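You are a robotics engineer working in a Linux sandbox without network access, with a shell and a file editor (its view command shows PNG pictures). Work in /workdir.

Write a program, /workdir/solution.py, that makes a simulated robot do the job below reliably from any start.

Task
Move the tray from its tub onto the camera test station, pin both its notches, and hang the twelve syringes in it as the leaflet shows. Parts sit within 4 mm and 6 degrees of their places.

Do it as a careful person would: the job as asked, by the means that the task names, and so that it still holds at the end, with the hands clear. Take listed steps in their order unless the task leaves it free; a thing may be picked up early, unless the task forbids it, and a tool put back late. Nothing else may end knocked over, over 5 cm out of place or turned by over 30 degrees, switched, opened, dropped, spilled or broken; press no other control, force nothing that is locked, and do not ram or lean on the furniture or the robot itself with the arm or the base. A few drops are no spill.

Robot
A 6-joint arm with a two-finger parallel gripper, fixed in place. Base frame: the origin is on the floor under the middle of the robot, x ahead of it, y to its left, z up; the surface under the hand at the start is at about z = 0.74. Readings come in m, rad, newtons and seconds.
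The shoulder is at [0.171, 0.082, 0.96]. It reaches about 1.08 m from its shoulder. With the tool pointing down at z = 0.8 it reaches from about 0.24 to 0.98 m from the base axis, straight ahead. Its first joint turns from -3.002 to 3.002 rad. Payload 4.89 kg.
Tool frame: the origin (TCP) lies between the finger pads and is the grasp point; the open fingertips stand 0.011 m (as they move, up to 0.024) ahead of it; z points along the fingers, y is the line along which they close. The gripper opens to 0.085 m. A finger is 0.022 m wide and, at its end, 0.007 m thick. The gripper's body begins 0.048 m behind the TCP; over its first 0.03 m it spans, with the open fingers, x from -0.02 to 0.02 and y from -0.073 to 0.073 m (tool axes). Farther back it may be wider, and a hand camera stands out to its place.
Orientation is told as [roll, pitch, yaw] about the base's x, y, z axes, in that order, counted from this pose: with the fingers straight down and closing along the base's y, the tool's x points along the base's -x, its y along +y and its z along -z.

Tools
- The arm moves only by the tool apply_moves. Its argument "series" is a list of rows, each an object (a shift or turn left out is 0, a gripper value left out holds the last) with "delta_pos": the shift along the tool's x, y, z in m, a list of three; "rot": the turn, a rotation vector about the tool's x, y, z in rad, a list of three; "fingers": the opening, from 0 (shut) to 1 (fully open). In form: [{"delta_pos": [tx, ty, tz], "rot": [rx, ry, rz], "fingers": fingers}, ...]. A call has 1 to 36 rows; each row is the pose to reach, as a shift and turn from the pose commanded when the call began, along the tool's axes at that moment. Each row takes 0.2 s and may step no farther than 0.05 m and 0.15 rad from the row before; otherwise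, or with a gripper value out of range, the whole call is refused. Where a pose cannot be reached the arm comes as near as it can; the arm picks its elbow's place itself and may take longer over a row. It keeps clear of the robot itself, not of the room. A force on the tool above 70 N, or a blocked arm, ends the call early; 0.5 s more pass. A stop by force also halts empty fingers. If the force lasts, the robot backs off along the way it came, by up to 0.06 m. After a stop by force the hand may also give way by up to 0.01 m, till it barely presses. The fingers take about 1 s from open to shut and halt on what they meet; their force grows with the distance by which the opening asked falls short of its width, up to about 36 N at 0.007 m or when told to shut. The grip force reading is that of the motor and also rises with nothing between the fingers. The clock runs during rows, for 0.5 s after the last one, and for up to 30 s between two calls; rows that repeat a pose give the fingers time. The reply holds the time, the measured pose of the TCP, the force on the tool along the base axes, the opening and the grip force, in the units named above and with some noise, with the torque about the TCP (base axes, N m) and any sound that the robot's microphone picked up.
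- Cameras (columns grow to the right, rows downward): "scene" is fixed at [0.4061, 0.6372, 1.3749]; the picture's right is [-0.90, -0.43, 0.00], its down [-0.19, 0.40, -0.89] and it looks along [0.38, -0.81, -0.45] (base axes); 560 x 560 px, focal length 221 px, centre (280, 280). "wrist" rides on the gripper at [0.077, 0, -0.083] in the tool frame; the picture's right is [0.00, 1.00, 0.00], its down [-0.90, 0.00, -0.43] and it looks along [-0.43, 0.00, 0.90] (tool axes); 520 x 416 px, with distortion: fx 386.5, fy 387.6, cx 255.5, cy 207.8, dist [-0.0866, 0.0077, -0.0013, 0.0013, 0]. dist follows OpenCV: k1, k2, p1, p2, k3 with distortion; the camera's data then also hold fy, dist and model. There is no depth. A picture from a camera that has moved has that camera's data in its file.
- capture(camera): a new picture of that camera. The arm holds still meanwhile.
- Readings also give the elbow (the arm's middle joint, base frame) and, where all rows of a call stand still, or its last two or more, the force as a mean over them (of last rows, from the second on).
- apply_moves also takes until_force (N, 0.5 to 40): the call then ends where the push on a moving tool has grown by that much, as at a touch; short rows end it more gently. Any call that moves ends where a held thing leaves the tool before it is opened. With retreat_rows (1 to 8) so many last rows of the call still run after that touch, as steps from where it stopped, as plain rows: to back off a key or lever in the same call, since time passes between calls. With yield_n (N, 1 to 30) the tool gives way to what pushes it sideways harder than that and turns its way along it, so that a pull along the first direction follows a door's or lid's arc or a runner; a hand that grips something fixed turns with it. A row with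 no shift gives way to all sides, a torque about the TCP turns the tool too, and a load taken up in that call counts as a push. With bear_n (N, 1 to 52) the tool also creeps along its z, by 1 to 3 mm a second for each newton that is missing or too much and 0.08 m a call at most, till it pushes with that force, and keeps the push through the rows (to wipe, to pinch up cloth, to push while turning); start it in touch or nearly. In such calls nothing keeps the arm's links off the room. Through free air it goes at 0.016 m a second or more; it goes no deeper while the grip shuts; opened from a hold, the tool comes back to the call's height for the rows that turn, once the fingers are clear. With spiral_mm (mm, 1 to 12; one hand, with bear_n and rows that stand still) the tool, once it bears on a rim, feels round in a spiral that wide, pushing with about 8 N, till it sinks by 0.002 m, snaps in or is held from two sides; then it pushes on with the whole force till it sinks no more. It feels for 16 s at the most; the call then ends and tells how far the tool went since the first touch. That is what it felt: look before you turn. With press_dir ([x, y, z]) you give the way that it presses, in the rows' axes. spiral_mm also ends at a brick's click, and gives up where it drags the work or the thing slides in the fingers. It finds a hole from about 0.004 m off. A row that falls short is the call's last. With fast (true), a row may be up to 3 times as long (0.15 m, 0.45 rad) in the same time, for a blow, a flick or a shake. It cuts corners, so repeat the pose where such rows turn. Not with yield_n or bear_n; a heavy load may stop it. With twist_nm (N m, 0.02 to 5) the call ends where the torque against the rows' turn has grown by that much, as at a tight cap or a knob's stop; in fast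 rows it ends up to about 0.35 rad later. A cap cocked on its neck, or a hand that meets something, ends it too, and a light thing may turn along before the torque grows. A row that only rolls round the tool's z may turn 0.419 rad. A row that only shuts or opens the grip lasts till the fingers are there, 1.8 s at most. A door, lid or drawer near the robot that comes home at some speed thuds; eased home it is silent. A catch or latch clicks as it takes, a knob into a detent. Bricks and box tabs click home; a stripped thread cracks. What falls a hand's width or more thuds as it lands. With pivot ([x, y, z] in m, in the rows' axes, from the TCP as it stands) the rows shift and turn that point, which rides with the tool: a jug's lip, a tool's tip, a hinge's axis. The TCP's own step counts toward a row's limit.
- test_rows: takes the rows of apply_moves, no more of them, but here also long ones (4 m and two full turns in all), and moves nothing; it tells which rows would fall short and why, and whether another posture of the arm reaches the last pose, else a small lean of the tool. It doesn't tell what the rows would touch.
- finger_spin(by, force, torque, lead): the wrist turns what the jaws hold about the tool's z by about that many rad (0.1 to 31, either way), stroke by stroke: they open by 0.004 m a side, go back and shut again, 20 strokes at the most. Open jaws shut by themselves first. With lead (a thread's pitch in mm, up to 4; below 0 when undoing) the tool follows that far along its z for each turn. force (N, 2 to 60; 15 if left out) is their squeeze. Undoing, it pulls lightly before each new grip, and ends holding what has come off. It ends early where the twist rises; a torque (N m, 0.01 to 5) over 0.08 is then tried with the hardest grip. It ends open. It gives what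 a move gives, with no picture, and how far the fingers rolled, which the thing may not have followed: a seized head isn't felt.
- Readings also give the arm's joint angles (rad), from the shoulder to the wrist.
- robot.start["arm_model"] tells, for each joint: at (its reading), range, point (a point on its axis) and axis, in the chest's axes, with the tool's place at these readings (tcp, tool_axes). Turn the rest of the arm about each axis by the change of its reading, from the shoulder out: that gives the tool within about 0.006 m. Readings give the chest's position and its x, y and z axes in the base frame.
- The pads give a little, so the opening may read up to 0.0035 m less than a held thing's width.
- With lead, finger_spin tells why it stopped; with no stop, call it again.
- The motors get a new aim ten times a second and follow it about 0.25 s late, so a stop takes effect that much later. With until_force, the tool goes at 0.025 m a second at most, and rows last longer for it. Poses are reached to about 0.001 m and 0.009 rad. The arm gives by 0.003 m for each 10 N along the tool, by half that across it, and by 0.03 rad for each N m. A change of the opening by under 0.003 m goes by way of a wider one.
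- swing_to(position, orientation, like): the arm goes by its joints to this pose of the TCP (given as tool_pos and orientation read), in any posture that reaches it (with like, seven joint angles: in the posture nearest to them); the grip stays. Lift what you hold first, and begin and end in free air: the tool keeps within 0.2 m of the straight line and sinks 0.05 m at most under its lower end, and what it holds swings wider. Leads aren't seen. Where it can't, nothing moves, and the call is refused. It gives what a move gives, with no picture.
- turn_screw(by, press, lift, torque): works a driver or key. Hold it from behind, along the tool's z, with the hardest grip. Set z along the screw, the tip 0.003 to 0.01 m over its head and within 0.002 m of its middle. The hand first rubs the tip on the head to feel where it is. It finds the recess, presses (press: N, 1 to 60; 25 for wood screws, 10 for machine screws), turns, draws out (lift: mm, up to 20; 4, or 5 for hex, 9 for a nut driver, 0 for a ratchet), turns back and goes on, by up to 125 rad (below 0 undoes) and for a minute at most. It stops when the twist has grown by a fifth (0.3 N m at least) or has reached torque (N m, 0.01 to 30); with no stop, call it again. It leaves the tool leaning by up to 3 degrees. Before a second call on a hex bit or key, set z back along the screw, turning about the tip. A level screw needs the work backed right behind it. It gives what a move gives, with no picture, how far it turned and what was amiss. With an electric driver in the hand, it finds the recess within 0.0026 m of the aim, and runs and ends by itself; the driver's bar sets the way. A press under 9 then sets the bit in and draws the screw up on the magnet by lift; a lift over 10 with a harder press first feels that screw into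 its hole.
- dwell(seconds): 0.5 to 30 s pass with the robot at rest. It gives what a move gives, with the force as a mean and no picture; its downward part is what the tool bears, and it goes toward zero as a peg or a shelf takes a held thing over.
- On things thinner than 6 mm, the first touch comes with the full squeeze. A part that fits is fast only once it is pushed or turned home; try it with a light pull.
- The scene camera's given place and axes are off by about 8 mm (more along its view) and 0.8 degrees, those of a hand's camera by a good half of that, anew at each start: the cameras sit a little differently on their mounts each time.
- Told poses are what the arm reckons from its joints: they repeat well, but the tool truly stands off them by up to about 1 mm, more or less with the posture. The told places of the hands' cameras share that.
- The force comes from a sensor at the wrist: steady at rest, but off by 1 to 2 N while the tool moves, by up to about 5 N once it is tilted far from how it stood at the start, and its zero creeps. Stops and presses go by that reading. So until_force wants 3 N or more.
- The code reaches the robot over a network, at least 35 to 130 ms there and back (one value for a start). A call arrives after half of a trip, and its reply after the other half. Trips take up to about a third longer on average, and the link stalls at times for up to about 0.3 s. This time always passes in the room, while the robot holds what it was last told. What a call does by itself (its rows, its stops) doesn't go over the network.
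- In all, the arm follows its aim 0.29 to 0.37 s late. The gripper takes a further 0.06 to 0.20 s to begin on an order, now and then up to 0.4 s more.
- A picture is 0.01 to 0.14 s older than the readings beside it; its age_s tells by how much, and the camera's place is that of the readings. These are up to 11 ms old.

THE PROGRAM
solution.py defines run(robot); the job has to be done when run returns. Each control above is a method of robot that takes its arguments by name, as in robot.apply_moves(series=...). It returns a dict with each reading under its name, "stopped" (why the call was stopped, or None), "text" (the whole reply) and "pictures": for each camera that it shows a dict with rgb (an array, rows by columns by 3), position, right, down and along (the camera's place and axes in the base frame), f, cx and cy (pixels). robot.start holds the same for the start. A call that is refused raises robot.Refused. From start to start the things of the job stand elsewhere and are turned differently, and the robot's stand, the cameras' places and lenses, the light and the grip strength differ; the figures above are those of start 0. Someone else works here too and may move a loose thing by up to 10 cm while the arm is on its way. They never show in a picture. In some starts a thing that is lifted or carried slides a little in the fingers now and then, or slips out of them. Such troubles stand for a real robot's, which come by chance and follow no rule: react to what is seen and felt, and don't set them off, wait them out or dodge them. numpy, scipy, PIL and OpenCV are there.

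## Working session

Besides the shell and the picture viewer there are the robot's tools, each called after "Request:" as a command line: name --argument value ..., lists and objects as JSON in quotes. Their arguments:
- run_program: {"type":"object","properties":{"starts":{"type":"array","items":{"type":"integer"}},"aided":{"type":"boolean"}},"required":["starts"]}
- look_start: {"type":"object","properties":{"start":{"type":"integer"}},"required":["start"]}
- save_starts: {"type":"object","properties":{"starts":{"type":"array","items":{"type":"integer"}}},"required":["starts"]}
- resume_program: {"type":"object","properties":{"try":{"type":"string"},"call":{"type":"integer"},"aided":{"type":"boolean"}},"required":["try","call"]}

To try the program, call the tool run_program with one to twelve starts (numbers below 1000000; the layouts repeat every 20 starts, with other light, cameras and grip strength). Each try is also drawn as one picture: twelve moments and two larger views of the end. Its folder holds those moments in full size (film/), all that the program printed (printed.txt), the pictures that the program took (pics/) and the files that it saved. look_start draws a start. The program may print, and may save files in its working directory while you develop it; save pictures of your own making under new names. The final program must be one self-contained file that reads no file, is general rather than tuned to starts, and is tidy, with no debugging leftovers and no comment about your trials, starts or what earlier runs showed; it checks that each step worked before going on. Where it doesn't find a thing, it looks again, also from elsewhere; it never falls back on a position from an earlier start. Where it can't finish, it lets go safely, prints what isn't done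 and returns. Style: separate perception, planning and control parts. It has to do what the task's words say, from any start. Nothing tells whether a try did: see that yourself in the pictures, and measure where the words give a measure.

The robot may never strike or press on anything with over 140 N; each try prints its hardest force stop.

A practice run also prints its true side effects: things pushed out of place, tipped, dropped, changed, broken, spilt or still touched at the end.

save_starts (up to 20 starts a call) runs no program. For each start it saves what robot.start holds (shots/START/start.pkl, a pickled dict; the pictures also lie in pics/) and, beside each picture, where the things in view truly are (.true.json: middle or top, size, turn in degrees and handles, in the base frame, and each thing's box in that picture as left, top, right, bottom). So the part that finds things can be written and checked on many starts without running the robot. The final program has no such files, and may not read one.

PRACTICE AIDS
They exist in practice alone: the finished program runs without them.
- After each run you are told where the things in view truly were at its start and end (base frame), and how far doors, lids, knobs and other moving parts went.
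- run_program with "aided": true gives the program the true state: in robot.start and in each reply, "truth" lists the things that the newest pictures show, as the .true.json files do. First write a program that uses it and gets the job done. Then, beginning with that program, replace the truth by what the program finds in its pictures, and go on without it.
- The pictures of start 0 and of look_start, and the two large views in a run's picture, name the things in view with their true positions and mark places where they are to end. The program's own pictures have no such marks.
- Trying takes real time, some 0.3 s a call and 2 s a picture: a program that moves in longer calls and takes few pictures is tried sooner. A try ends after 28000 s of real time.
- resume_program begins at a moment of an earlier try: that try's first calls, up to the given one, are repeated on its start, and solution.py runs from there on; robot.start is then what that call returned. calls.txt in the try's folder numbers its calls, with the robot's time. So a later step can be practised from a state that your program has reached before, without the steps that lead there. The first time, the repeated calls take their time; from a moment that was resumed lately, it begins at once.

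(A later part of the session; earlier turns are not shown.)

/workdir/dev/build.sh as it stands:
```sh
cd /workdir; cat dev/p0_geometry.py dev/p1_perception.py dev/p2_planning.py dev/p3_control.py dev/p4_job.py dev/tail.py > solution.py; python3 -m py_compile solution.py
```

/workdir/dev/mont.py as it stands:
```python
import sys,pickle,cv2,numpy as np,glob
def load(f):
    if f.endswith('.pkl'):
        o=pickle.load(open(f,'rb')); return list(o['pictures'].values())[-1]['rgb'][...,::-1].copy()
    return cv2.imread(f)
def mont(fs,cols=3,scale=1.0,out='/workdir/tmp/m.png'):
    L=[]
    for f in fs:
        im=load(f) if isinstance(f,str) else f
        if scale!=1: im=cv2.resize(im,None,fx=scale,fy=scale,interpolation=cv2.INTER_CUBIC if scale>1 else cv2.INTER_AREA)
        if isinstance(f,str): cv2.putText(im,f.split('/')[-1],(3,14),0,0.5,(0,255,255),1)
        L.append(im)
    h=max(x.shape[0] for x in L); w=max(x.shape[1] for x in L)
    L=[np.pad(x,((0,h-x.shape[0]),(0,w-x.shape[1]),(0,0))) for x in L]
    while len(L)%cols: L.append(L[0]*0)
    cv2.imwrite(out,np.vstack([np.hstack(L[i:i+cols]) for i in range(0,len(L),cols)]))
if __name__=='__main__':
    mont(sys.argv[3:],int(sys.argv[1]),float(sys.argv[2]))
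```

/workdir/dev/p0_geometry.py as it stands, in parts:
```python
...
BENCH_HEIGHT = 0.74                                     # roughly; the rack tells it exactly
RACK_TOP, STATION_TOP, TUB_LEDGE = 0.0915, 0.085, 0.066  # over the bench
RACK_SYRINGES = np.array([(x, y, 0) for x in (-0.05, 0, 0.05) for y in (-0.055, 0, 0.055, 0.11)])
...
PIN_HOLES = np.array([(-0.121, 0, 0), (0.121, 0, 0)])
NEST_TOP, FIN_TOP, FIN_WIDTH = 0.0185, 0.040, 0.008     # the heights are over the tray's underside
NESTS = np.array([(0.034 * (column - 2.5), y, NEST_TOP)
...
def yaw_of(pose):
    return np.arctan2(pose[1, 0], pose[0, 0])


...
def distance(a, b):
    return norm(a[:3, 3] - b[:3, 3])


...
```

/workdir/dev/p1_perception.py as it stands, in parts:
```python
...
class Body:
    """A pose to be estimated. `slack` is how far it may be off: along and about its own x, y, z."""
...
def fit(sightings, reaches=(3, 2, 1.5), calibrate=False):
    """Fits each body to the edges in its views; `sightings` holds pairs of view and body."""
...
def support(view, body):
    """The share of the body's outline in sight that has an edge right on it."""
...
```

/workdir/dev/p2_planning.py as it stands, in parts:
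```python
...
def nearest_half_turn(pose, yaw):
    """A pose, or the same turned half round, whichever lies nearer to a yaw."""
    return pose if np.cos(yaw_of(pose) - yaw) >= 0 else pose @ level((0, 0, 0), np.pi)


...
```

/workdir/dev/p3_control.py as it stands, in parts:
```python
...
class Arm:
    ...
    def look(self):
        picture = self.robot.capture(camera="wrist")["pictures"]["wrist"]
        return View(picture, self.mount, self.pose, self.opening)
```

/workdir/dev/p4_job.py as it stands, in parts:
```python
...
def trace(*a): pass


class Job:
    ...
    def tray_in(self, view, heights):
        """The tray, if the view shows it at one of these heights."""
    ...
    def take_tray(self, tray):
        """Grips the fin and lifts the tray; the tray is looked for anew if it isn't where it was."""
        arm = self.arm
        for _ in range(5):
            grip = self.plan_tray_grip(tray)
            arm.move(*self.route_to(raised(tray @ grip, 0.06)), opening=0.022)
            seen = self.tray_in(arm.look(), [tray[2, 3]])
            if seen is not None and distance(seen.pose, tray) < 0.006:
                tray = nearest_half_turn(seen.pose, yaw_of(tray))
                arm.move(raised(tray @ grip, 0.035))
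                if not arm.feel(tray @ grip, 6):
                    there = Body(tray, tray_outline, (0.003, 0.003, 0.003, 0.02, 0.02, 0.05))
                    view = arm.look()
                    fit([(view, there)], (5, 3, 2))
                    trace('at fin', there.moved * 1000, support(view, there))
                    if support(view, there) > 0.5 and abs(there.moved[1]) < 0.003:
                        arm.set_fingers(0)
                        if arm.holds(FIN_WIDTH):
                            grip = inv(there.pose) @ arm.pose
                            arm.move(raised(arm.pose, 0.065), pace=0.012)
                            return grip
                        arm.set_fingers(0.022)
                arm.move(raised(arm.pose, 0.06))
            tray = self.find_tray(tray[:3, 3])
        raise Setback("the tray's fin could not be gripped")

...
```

View /workdir/tmp/m.png

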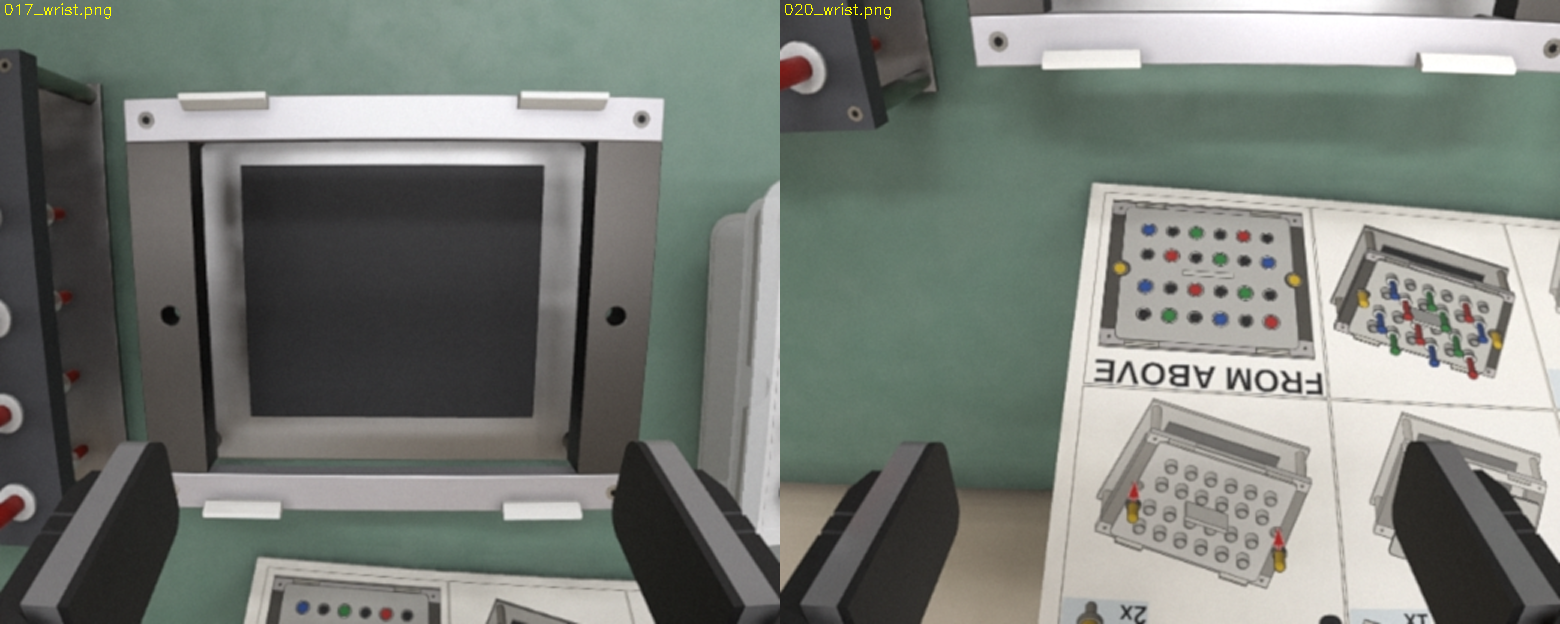

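```bash
cd /workdir; head -40 runs/006_start14/calls.txt | cut -c1-150; python3 dev/mont.py 2 1.5 runs/006_start14/pics/022_wrist.png runs/006_start14/pics/026_wrist.png
```

```text
1 0.1 s capture
2 4.2 s apply_moves
3 4.3 s capture
4 10.2 s apply_moves
5 10.3 s capture
6 16.1 s apply_moves
7 16.2 s capture
8 22.3 s apply_moves
9 22.4 s capture
10 28.7 s apply_moves
11 28.8 s capture
12 32.4 s apply_moves
13 32.5 s capture
14 35.1 s apply_moves
15 35.2 s capture
16 39.6 s apply_moves
17 39.7 s capture
18 48.2 s apply_moves
19 51.5 s apply_moves
20 51.6 s capture
21 60.4 s apply_moves
22 63.7 s apply_moves
23 63.8 s capture
24 74.3 s apply_moves
25 77.7 s apply_moves
26 77.8 s capture
27 86.0 s apply_moves
28 89.4 s apply_moves
29 89.5 s capture
30 100.0 s apply_moves
31 103.4 s apply_moves
32 103.5 s capture
33 112.1 s apply_moves
34 115.5 s apply_moves
35 115.6 s capture
36 126.4 s apply_moves
37 129.7 s apply_moves
38 129.8 s capture
39 138.4 s apply_moves
40 141.8 s apply_moves
```

View /workdir/tmp/m.png

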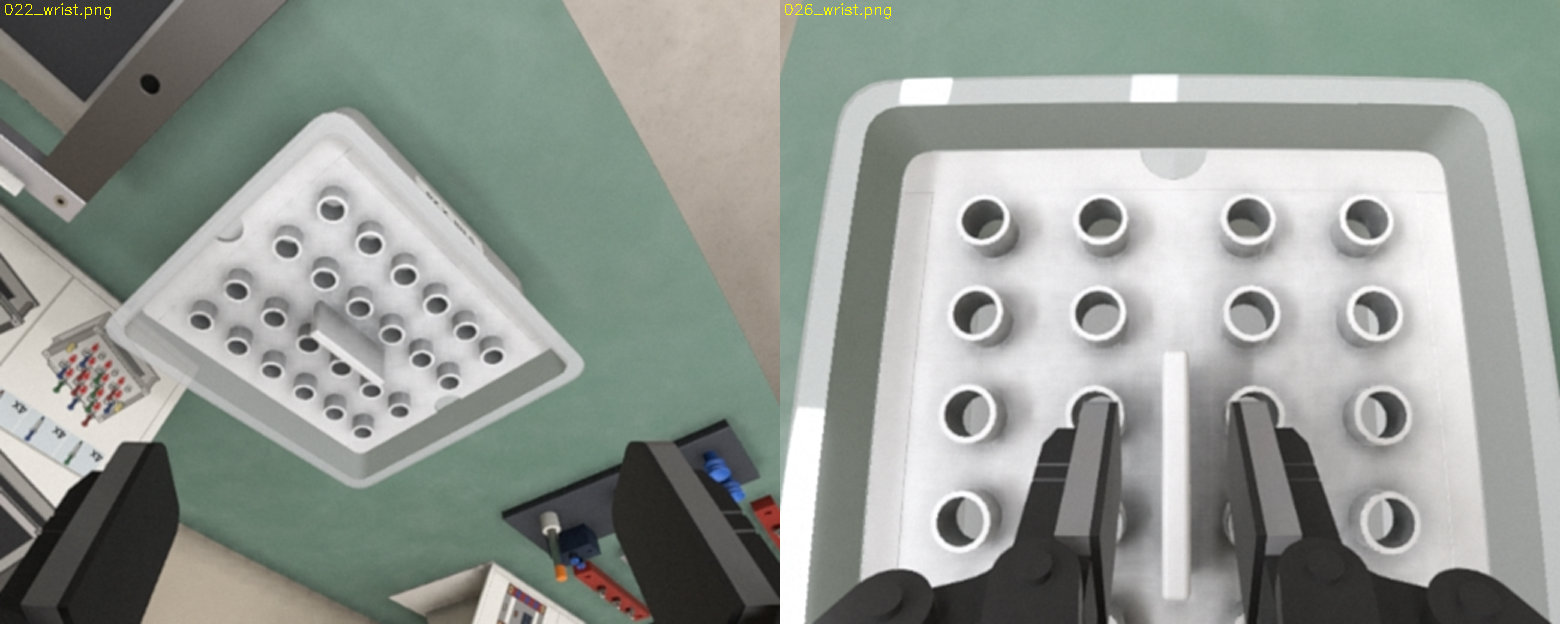

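```bash
cd /workdir; python3 - <<'E'
s=open('dev/p4_job.py').read()
old="""            seen = self.tray_in(arm.look(), [tray[2, 3]])
            if seen is not None and distance(seen.pose, tray) < 0.006:
                tray = nearest_half_turn(seen.pose, yaw_of(tray))
"""
new="""            seen, view = Body(tray, tray_outline, (0.003, 0.003, 0.003, 0.02, 0.02, 0.05)), arm.look()
            fit([(view, seen)], (5, 3, 2))
            trace('over fin', seen.moved * 1000, support(view, seen))
            if support(view, seen) > 0.6:
                tray = seen.pose
"""
assert old in s
open('dev/p4_job.py','w').write(s.replace(old,new))
E
sh dev/build.sh
```

```text
(no output)
```

Request:
run_program --starts '[14]' --aided true

```text
start 14: the program ran to its end; ended at 465 s after 274 calls; force stops 0; side effects: none; picture: runs/007_start14/film.png
truly, at the start (base frame, m): wide-bore test tray middle [1.057, 0.082, 0.826], turned -132.0 degrees; locating pin middle [0.548, -0.216, 0.841], turned 45.0 degrees; locating pin middle [0.506, -0.258, 0.841], turned 45.0 degrees; red test syringe middle [0.718, -0.357, 0.815], turned 45.0 degrees; red test syringe middle [0.679, -0.318, 0.815], turned 45.0 degrees; red test syringe middle [0.64, -0.279, 0.815], turned 45.0 degrees; red test syringe middle [0.601, -0.24, 0.815], turned 45.0 degrees; blue test syringe middle [0.682, -0.392, 0.815], turned 45.0 degrees; blue test syringe middle [0.643, -0.354, 0.815], turned 45.0 degrees; blue test syringe middle [0.605, -0.315, 0.815], turned 45.0 degrees; blue test syringe middle [0.566, -0.276, 0.815], turned 45.0 degrees; green test syringe middle [0.647, -0.428, 0.815], turned 45.0 degrees; green test syringe middle [0.608, -0.389, 0.815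], turned 45.0 degrees; green test syringe middle [0.569, -0.35, 0.815], turned 45.0 degrees; green test syringe middle [0.53, -0.311, 0.815], turned 45.0 degrees
truly, at the end (base frame, m): wide-bore test tray middle [0.796, -0.123, 0.845], turned -135.0 degrees; locating pin middle [0.881, -0.038, 0.834], turned 45.0 degrees; locating pin middle [0.71, -0.209, 0.834], turned 44.0 degrees; red test syringe middle [0.785, -0.039, 0.827], turned 38.0 degrees; red test syringe middle [0.742, -0.14, 0.827], turned 45.0 degrees; red test syringe middle [0.802, -0.153, 0.827], turned 45.0 degrees; red test syringe middle [0.904, -0.11, 0.827], turned 45.0 degrees; blue test syringe middle [0.688, -0.134, 0.827], turned 45.0 degrees; blue test syringe middle [0.838, -0.044, 0.827], turned 45.0 degrees; blue test syringe middle [0.754, -0.2, 0.827], turned 45.0 degrees; blue test syringe middle [0.856, -0.159, 0.827], turned 45.0 degrees; green test syringe middle [0.736, -0.086, 0.827], turned 45.0 degrees; green test syringe middle [0.79, -0.093, 0.827], turned 45.0 degrees; green test syringe middle [0.851, -0.105, 0.827], turned 45.0 degrees; green test syringe middle [0.808, -0.207, 0.827], turned 45.0 degrees; leaflet middle [1.087, -0.271, 0.873], turned -139.0 degrees
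```

```bash
cd /workdir; cut -c1-220 runs/007_start14/log.txt | sed -n 18,150p
```

```text
calibrated [-0.001  -0.0024  0.0098  0.001  -0.0051  0.002 ] [ 0.7961 -0.1227  0.8243] -135.194
   #14 apply_moves t 34.2 [0.87, -0.27, 1.04] [-0.01, -0.12, -0.79] F [-0.7, 0.5, 0.6] w 0.085 0.1 
   #15 capture
leaflet {0: 'red', 2: 'blue', 4: 'green', 7: 'green', 9: 'red', 11: 'blue', 12: 'blue', 14: 'green', 16: 'red', 19: 'red', 21: 'green', 23: 'blue'}
   #16 apply_moves t 38.7 [0.86, 0.09, 1.09] [-0.0, -0.26, 0.11] F [-0.8, -0.4, 0.9] w 0.085 0.0 
   #17 capture
      TRUTH test tray tub ([1.057, 0.082, 0.788], -132.0, 0)
tray 0.664 [1.0574 0.0831 0.8067] 47.852 0.132 0.826
   #18 apply_moves t 46.9 [1.02, 0.08, 0.95] [0.18, 0.61, -1.89] F [-2.0, -0.5, -0.4] w 0.022 0.2 
   #19 apply_moves t 50.2 [1.05, 0.08, 0.91] [-0.0, 0.7, -2.31] F [-1.7, -0.6, 0.0] w 0.022 0.0 
   #20 capture
over fin [-0.0637 -0.2961 -0.2135 -0.4405 -6.1005  1.7377] 0.951
   #21 apply_moves t 51.5 [1.05, 0.08, 0.88] [0.0, 0.71, -2.31] F [-2.1, -1.0, 0.2] w 0.022 0.0 
   #22 apply_moves t 54.2 [1.05, 0.08, 0.85] [-0.01, 0.7, -2.31] F [-2.5, -0.8, 0.7] w 0.022 0.1 
   #23 capture
at fin [-0.2909  0.083   0.3871 -0.9211  2.23   -0.2522] 1.0
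   #24 apply_moves t 55.8 [1.05, 0.08, 0.85] [-0.01, 0.7, -2.31] F [-2.8, -1.1, 0.6] w 0.008 20.5 
   #25 apply_moves t 58.7 [1.05, 0.08, 0.91] [-0.01, 0.7, -2.31] F [-1.9, -0.6, -1.5] w 0.008 20.8 
   #26 capture
      TRUTH wide-bore test tray [1.06, 0.08, 0.89] -132.0 0
held [ 0.0236  0.037  -0.2985] [ 0.0242 -0.0811 -0.0849] 0.975 [1.0575 0.0833 0.8715]
   #27 apply_moves t 63.9 [0.79, -0.13, 0.91] [-0.0, 0.7, -2.35] F [-1.9, -0.4, -1.1] w 0.008 20.8 
   #28 capture
      TRUTH wide-bore test tray [0.8, -0.12, 0.89] -135.0 0
held [ 0.0893 -0.2254  0.0843] [ 0.0633 -0.009  -0.0546] 0.989 [ 0.7965 -0.1235  0.8702]
   #29 apply_moves t 65.2 [0.79, -0.13, 0.91] [-0.0, 0.7, -2.36] F [-1.6, -0.8, -1.4] w 0.008 20.3 
   #30 apply_moves t 67.5 [0.79, -0.13, 0.89] [-0.0, 0.7, -2.36] F [-2.0, -1.3, -1.2] w 0.008 20.7 
   #31 capture
      TRUTH wide-bore test tray [0.8, -0.12, 0.86] -135.0 0
held [0.1665 0.1722 0.0058] [0.0748 0.01   0.0892] 0.977 [ 0.7958 -0.1225  0.8424]
   #32 apply_moves t 68.9 [0.79, -0.13, 0.89] [-0.02, 0.69, -2.36] F [-2.3, -1.1, -1.2] w 0.008 20.7 
   #33 apply_moves t 70.8 [0.79, -0.13, 0.87] [-0.0, 0.7, -2.36] F [-2.1, -0.3, 0.8] w 0.008 20.5 stopped in row 6: the force on the tool changed by as much as was asked; the commanded pose now lies on the row's line, as
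set down [ 0.8289 -0.3172  1.4499]
   #34 apply_moves t 72.1 [0.79, -0.13, 0.87] [-0.0, 0.7, -2.36] F [-1.9, -0.6, 0.7] w 0.02 0.1 
   #35 apply_moves t 73.6 [0.79, -0.13, 0.93] [-0.0, 0.7, -2.36] F [-2.4, -1.0, 0.2] w 0.02 0.0 
   #36 apply_moves t 80.8 [0.76, -0.13, 1.0] [0.16, 0.1, -0.24] F [-0.9, -0.6, -0.5] w 0.085 0.0 
   #37 apply_moves t 84.3 [0.76, -0.13, 1.01] [0.0, 0.01, 0.26] F [-0.1, 0.2, 0.6] w 0.085 0.1 
   #38 capture
      TRUTH wide-bore test tray [0.8, -0.12, 0.84] -135.0 0
   #39 apply_moves t 89.0 [0.8, -0.13, 1.01] [-0.0, 0.26, -0.79] F [-0.8, 0.4, -0.2] w 0.085 0.1 
   #40 capture
tray 0.702 [ 0.7967 -0.1222  0.8254] 44.594 0.114 1.0
seated [-0.6953  0.3597  1.4453 -0.6972 -0.523   1.0829] 0.161 [-0.0013 -0.0027  0.0097  0.0004 -0.0041 -0.0001]
PIN
   #41 apply_moves t 93.5 [0.55, -0.22, 0.92] [0.0, 0.0, -0.79] F [-1.2, 0.0, 0.8] w 0.032 0.1 
   #42 capture
standing [-0.5459 -0.0975  0.2963  1.1343  1.6189 -0.    ] 1.0 yellow
   #43 apply_moves t 94.8 [0.55, -0.21, 0.9] [-0.01, 0.0, -0.79] F [0.0, 0.2, 0.5] w 0.032 0.1 
   #44 apply_moves t 97.6 [0.55, -0.21, 0.87] [0.0, 0.0, -0.79] F [-0.4, 0.4, 0.8] w 0.032 0.0 
   #45 apply_moves t 98.9 [0.55, -0.21, 0.87] [0.0, 0.0, -0.79] F [-0.2, 0.3, 0.7] w 0.017 21.4 
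   #46 apply_moves t 100.8 [0.55, -0.21, 0.96] [-0.01, 0.0, -0.79] F [-0.3, 0.5, -0.4] w 0.017 20.8 
   #47 capture
      TRUTH locating pin [0.55, -0.22, 0.94] 45.0 0
held [ 0.3465 -0.3509 -0.7908] [-0.2903  1.0052  0.166 ] 0.812 [ 0.5481 -0.2151  0.9301]
   #48 apply_moves t 105.4 [0.88, -0.04, 0.97] [0.01, -0.02, -0.79] F [-0.5, 0.0, -0.1] w 0.017 20.9 
   #49 capture
      TRUTH locating pin [0.88, -0.04, 0.94] 45.0 1
held [ 0.3439  0.2444 -1.116 ] [0.2424 0.9871 0.1758] 0.908 [ 0.8821 -0.0369  0.9319]
   #50 apply_moves t 107.5 [0.88, -0.04, 0.89] [0.0, -0.04, -0.79] F [-0.8, 0.0, 0.2] w 0.017 20.4 
   #51 capture
      TRUTH locating pin [0.88, -0.04, 0.86] 45.0 2
held [-0.0059 -0.1848  0.4072] [-0.5522 -0.4962 -0.0944] 0.892 [ 0.8817 -0.0367  0.8519]
local [-0.1693 -0.2253 -0.3425] 0.966
   #52 apply_moves t 108.9 [0.88, -0.04, 0.88] [0.01, -0.03, -0.79] F [-0.9, 0.7, -0.1] w 0.017 20.9 
   #53 apply_moves t 110.5 [0.88, -0.04, 0.88] [0.01, -0.03, -0.79] F [-1.1, 0.0, 0.5] w 0.017 21.0 stopped in row 4: the force on the tool changed by as much as was asked; the commanded pose now lies on the row's line, 
inserted True [ 0.4731 -0.1667 17.6565]
   #54 apply_moves t 111.6 [0.88, -0.04, 0.89] [0.01, -0.02, -0.8] F [-0.5, 0.2, 0.1] w 0.017 20.8 
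   #55 capture
      TRUTH locating pin [0.88, -0.04, 0.86] 44.0 1
held [0.11   0.0921 0.0619] [ 0.0957 -0.3311 -0.0256] 0.891 [ 0.8817 -0.0367  0.8517]
local [-0.1724 -0.254  -0.3781] 0.975
   #56 apply_moves t 113.0 [0.88, -0.04, 0.88] [0.01, -0.02, -0.79] F [-0.4, 0.1, 0.3] w 0.017 21.0 
   #57 apply_moves t 115.2 [0.88, -0.04, 0.86] [0.01, -0.02, -0.79] F [-0.6, 0.2, 1.1] w 0.017 20.8 stopped in row 8: the force on the tool changed by as much as was asked; the commanded pose now lies on the row's line, 
inserted True [ 0.1622 -0.0786  0.0368]
   #58 apply_moves t 116.5 [0.88, -0.04, 0.86] [0.01, -0.02, -0.79] F [-0.7, 0.3, 0.8] w 0.03 0.1 
   #59 apply_moves t 117.9 [0.88, -0.04, 0.91] [0.01, -0.02, -0.79] F [-0.5, 0.6, 0.5] w 0.03 0.1 
   #60 capture
standing [-0.7585 -0.2373  0.5103 -4.7735  7.7938  0.    ] 0.986 yellow
PIN
   #61 apply_moves t 122.8 [0.51, -0.26, 0.92] [-0.0, 0.0, -0.79] F [-1.0, 0.1, 0.5] w 0.032 0.1 
   #62 capture
standing [-0.2124 -0.0512  0.2319  3.1782  0.9034  0.    ] 0.986 yellow
   #63 apply_moves t 124.2 [0.51, -0.26, 0.9] [-0.0, 0.0, -0.79] F [-0.4, -0.1, 1.0] w 0.032 0.1 
   #64 apply_moves t 126.9 [0.51, -0.26, 0.86] [0.01, 0.0, -0.79] F [-0.2, 0.6, 0.9] w 0.032 0.2 
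   #65 apply_moves t 128.4 [0.51, -0.26, 0.86] [0.01, 0.0, -0.79] F [-0.6, 0.6, 0.9] w 0.017 21.1 
   #66 apply_moves t 130.4 [0.51, -0.26, 0.96] [-0.0, 0.0, -0.79] F [-0.7, 0.6, -0.4] w 0.017 20.3 
   #67 capture
      TRUTH locating pin [0.51, -0.26, 0.94] 45.0 0
held [-0.0956 -0.2593 -0.6626] [-0.3604  0.7096  0.067 ] 0.815 [ 0.5062 -0.2573  0.9304]
   #68 apply_moves t 133.3 [0.71, -0.21, 0.96] [0.01, -0.02, -0.79] F [-1.0, 0.5, -0.7] w 0.017 20.8 
   #69 capture
      TRUTH locating pin [0.71, -0.21, 0.94] 45.0 1
held [ 0.2906  0.1226 -0.2346] [ 0.3906 -0.0505  0.1165] 0.864 [ 0.7105 -0.2077  0.9307]
   #70 apply_moves t 135.5 [0.71, -0.21, 0.89] [0.0, -0.01, -0.79] F [-0.9, 0.1, 0.3] w 0.017 21.2 
   #71 capture
      TRUTH locating pin [0.71, -0.21, 0.86] 45.0 1
held [-0.0469  0.193  -0.1363] [0.1854 0.7625 0.2157] 0.859 [ 0.7106 -0.2078  0.852 ]
local [-0.0881  0.315  -0.0154] 0.974
   #72 apply_moves t 136.8 [0.71, -0.21, 0.88] [-0.01, -0.02, -0.79] F [-1.1, 0.6, 0.3] w 0.017 20.7 
   #73 apply_moves t 139.1 [0.71, -0.21, 0.86] [-0.01, -0.03, -0.8] F [-0.3, 0.4, 1.1] w 0.017 20.9 stopped in row 8: the force on the tool changed by as much as was asked; the commanded pose now lies on the row's line, 
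inserted True [ 0.3975  0.0609 -0.4191]
   #74 apply_moves t 140.2 [0.71, -0.21, 0.86] [-0.01, -0.03, -0.8] F [-0.3, 0.5, 0.4] w 0.031 0.0 
   #75 apply_moves t 141.5 [0.71, -0.21, 0.91] [-0.01, -0.03, -0.8] F [-0.8, 0.9, 0.0] w 0.031 0.1 
   #76 capture
standing [-0.3783  0.0041  0.273   5.4453  2.5525  0.    ] 0.986 yellow
SYRINGE 0 red 0
   #77 apply_moves t 143.9 [0.6, -0.24, 0.93] [0.0, -0.17, -0.79] F [-0.3, 0.5, 0.8] w 0.032 0.1 
   #78 capture
standing [-0.5219  0.0142  0.2756  0.8536 -1.8072  0.    ] 0.891 red
   #79 apply_moves t 145.2 [0.6, -0.24, 0.91] [0.0, -0.17, -0.79] F [-0.5, 0.4, 0.6] w 0.032 0.1 
   #80 apply_moves t 147.9 [0.6, -0.24, 0.87] [0.0, -0.17, -0.79] F [-0.3, 0.7, 1.3] w 0.032 0.1 
   #81 apply_moves t 149.3 [0.6, -0.24, 0.87] [0.0, -0.17, -0.79] F [-1.0, 0.4, 1.2] w 0.017 20.9 
   #82 apply_moves t 151.8 [0.6, -0.24, 1.03] [0.0, -0.17, -0.79] F [-0.7, 0.5, 0.3] w 0.017 21.0 
   #83 capture
      TRUTH red test syringe [0.6, -0.24, 0.97] 45.0 0
held [ 0.4652 -0.0628 -0.26  ] [-0.1104 -0.2572 -0.0094] 0.966 [ 0.6018 -0.2389  0.9906]
   #84 apply_moves t 156.0 [0.9, -0.11, 1.03] [0.0, -0.17, -0.79] F [-1.3, 0.5, 0.1] w 0.017 20.2 
   #85 capture
      TRUTH red test syringe [0.91, -0.11, 0.97] 45.0 0
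held [ 0.1163 -0.3373 -0.1628] [-0.0144 -0.0101  0.0182] 0.911 [ 0.905  -0.1119  0.9887]
   #86 apply_moves t 157.9 [0.91, -0.11, 0.97] [0.0, -0.17, -0.79] F [-1.5, 0.5, 0.9] w 0.017 20.9 
   #87 capture
      TRUTH red test syringe [0.91, -0.11, 0.92] 45.0 0
held [-0.0854  0.0528  0.2579] [0.0113 0.1293 0.0263] 0.922 [ 0.9053 -0.1104  0.9313]
local [-0.3032 -0.1381 -0.3777] 0.993
   #88 apply_moves t 159.3 [0.9, -0.11, 0.97] [0.0, -0.17, -0.79] F [-1.0, 0.6, 0.5] w 0.017 20.4 
   #89 apply_moves t 164.3 [0.9, -0.11, 0.89] [0.0, -0.17, -0.79] F [-0.1, 0.0, 1.2] w 0.017 20.7 stopped in row 19: the force on the tool changed by as much as was asked; the commanded pose now lies on the row's line, a
inserted True [-0.4614  0.256  -0.2556]
   #90 apply_moves t 165.6 [0.9, -0.11, 0.89] [0.0, -0.17, -0.79] F [-0.4, 0.4, 0.8] w 0.03 0.1 
   #91 apply_moves t 167.0 [0.91, -0.11, 0.94] [0.0, -0.17, -0.79] F [-0.4, 0.6, 0.3] w 0.03 0.0 
   #92 capture
standing [-1.0759  0.5469 -0.1283  0.3567  2.3371  0.    ] 0.891 red
SYRINGE 2 blue 4
```

View /workdir/runs/007_start14/film.png

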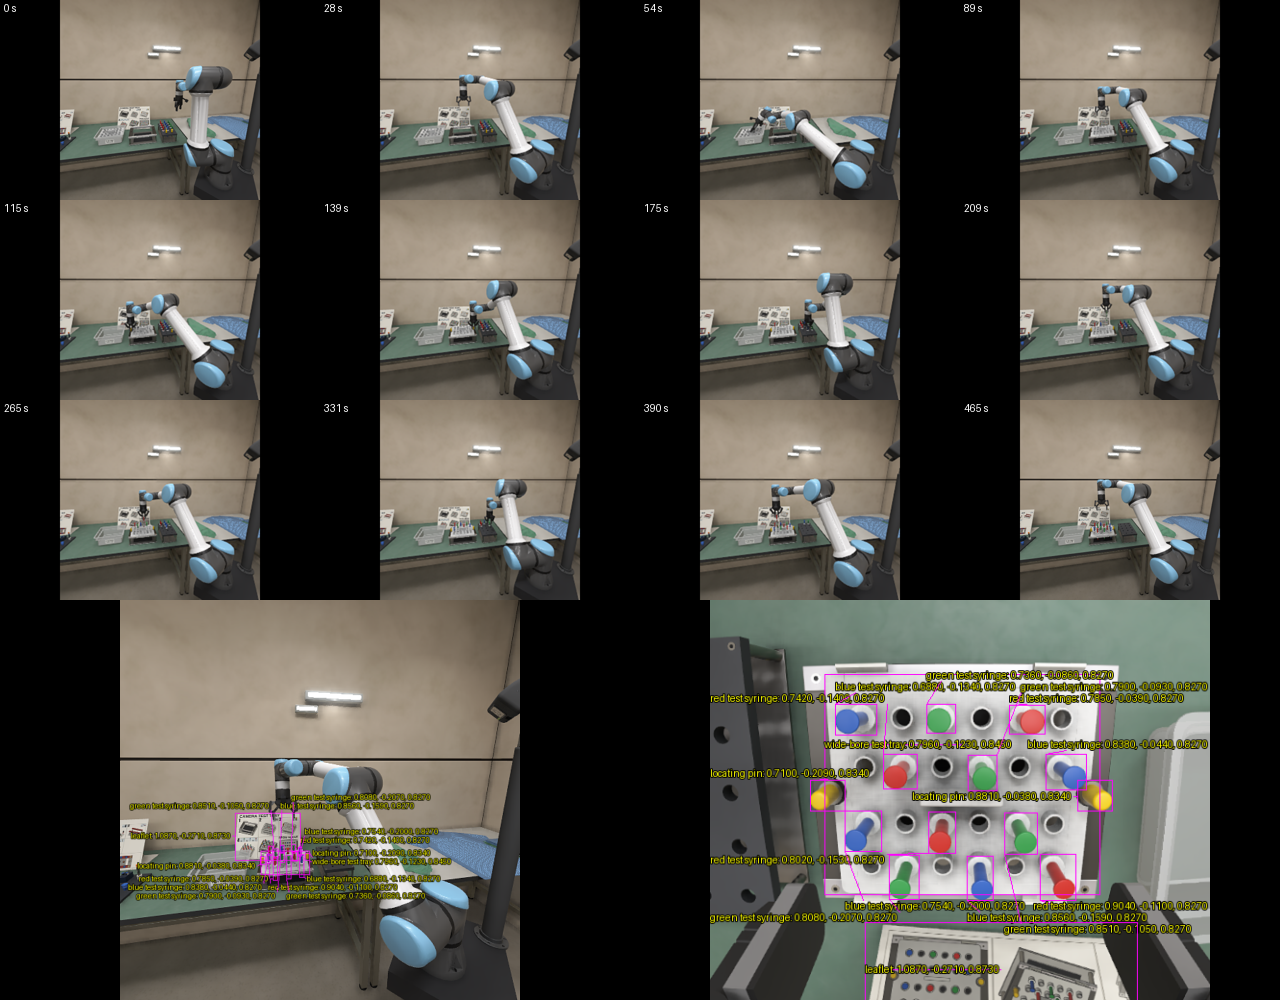

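```bash
cd /workdir; sed -i 's/NEST_TOP, FIN_TOP, FIN_WIDTH = 0.0185, 0.040, 0.008/NEST_TOP, FIN_TOP, FIN_WIDTH = 0.0195, 0.040, 0.008/; s/RACK_TOP, STATION_TOP, TUB_LEDGE = 0.0915, 0.085, 0.066/RACK_TOP, STATION_TOP, TUB_LEDGE = 0.0915, 0.084, 0.065/' dev/p0_geometry.py; sh dev/build.sh
cat > dev/summ.py <<'E'
import sys,re,glob,numpy as np
def nums(s): return [float(x) for x in re.findall(r'-?\d+\.?\d*(?:e-?\d+)?',s)]
for d in sys.argv[1:]:
    print('=====',d)
    L=open(d+'/log.txt').read().split('\n'); cur=''; last=''
    for i,l in enumerate(L):
        s=l.strip()
        if s.startswith('#'): last=s.split()[0]
        if s.startswith(('PIN','SYRINGE')): cur=s
        show=False
        if s.startswith('held'):
            n=nums(s); show=max(map(abs,n[:3]))>1.5 or max(map(abs,n[3:5]))>2 or n[6]<0.7
        elif s.startswith('inserted'):
            n=nums(s); show=n[2]>1.5 or 'False' in s
        elif s.startswith('standing'):
            n=nums(s); show=n[6]<0.7 or max(map(abs,n[:3]))>1.6
        elif s.startswith('local'):
            n=nums(s); show=n[3]<0.8 or max(map(abs,n[:3]))>1
        elif s.startswith('#'):
            show=('stopped' in s and 'as much as' not in s) or 'sound' in s or 'heard' in s or 'ended' in s
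        elif s.startswith('TRUTH'):
            show='tub' in s or ('leaflet' not in s and nums(s)[-1]>2)
        elif s.startswith(('SETBACK','seated','set down','Traceback','NOTE')): show=True
        if show: print(' ',cur[:16].ljust(16),last,s[:230])
    print('   last',last, open(d+'/printed.txt').read()[-300:])
E
python3 dev/summ.py runs/007_start14
```

```text
===== runs/007_start14
                   #17 TRUTH test tray tub ([1.057, 0.082, 0.788], -132.0, 0)
                   #33 set down [ 0.8289 -0.3172  1.4499]
                   #40 seated [-0.6953  0.3597  1.4453 -0.6972 -0.523   1.0829] 0.161 [-0.0013 -0.0027  0.0097  0.0004 -0.0041 -0.0001]
  PIN              #53 inserted True [ 0.4731 -0.1667 17.6565]
  SYRINGE 11 blue  #167 local [-0.2467  0.2996  0.0865] 0.753
  SYRINGE 14 green #199 local [-0.1157  0.0021 -0.0746] 0.779
  SYRINGE 16 red 2 #215 local [-0.0897 -0.0837 -0.2306] 0.782
  SYRINGE 19 red 3 #231 local [-0.196  -0.1645 -0.02  ] 0.735
  SYRINGE 19 red 3 #233 inserted True [-0.0944  0.6155 11.9955]
  SYRINGE 19 red 3 #235 held [  0.6378  -0.4516 -12.8235] [-0.3701  0.1265  0.0022] 0.944 [ 0.7844 -0.0386  0.9177]
  SYRINGE 19 red 3 #235 local [ 0.0399 -0.3128 -0.1812] 0.749
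  SYRINGE 21 green #247 held [ 1.7246 -0.0418 -0.803 ] [-0.058  -0.0419  0.0111] 0.967 [ 0.6488 -0.4284  0.9889]
  SYRINGE 21 green #251 local [-0.0037  0.0289  0.0799] 0.676
  SYRINGE 23 blue  #267 local [-0.0625  0.2232  0.2375] 0.651
   last #274 
```

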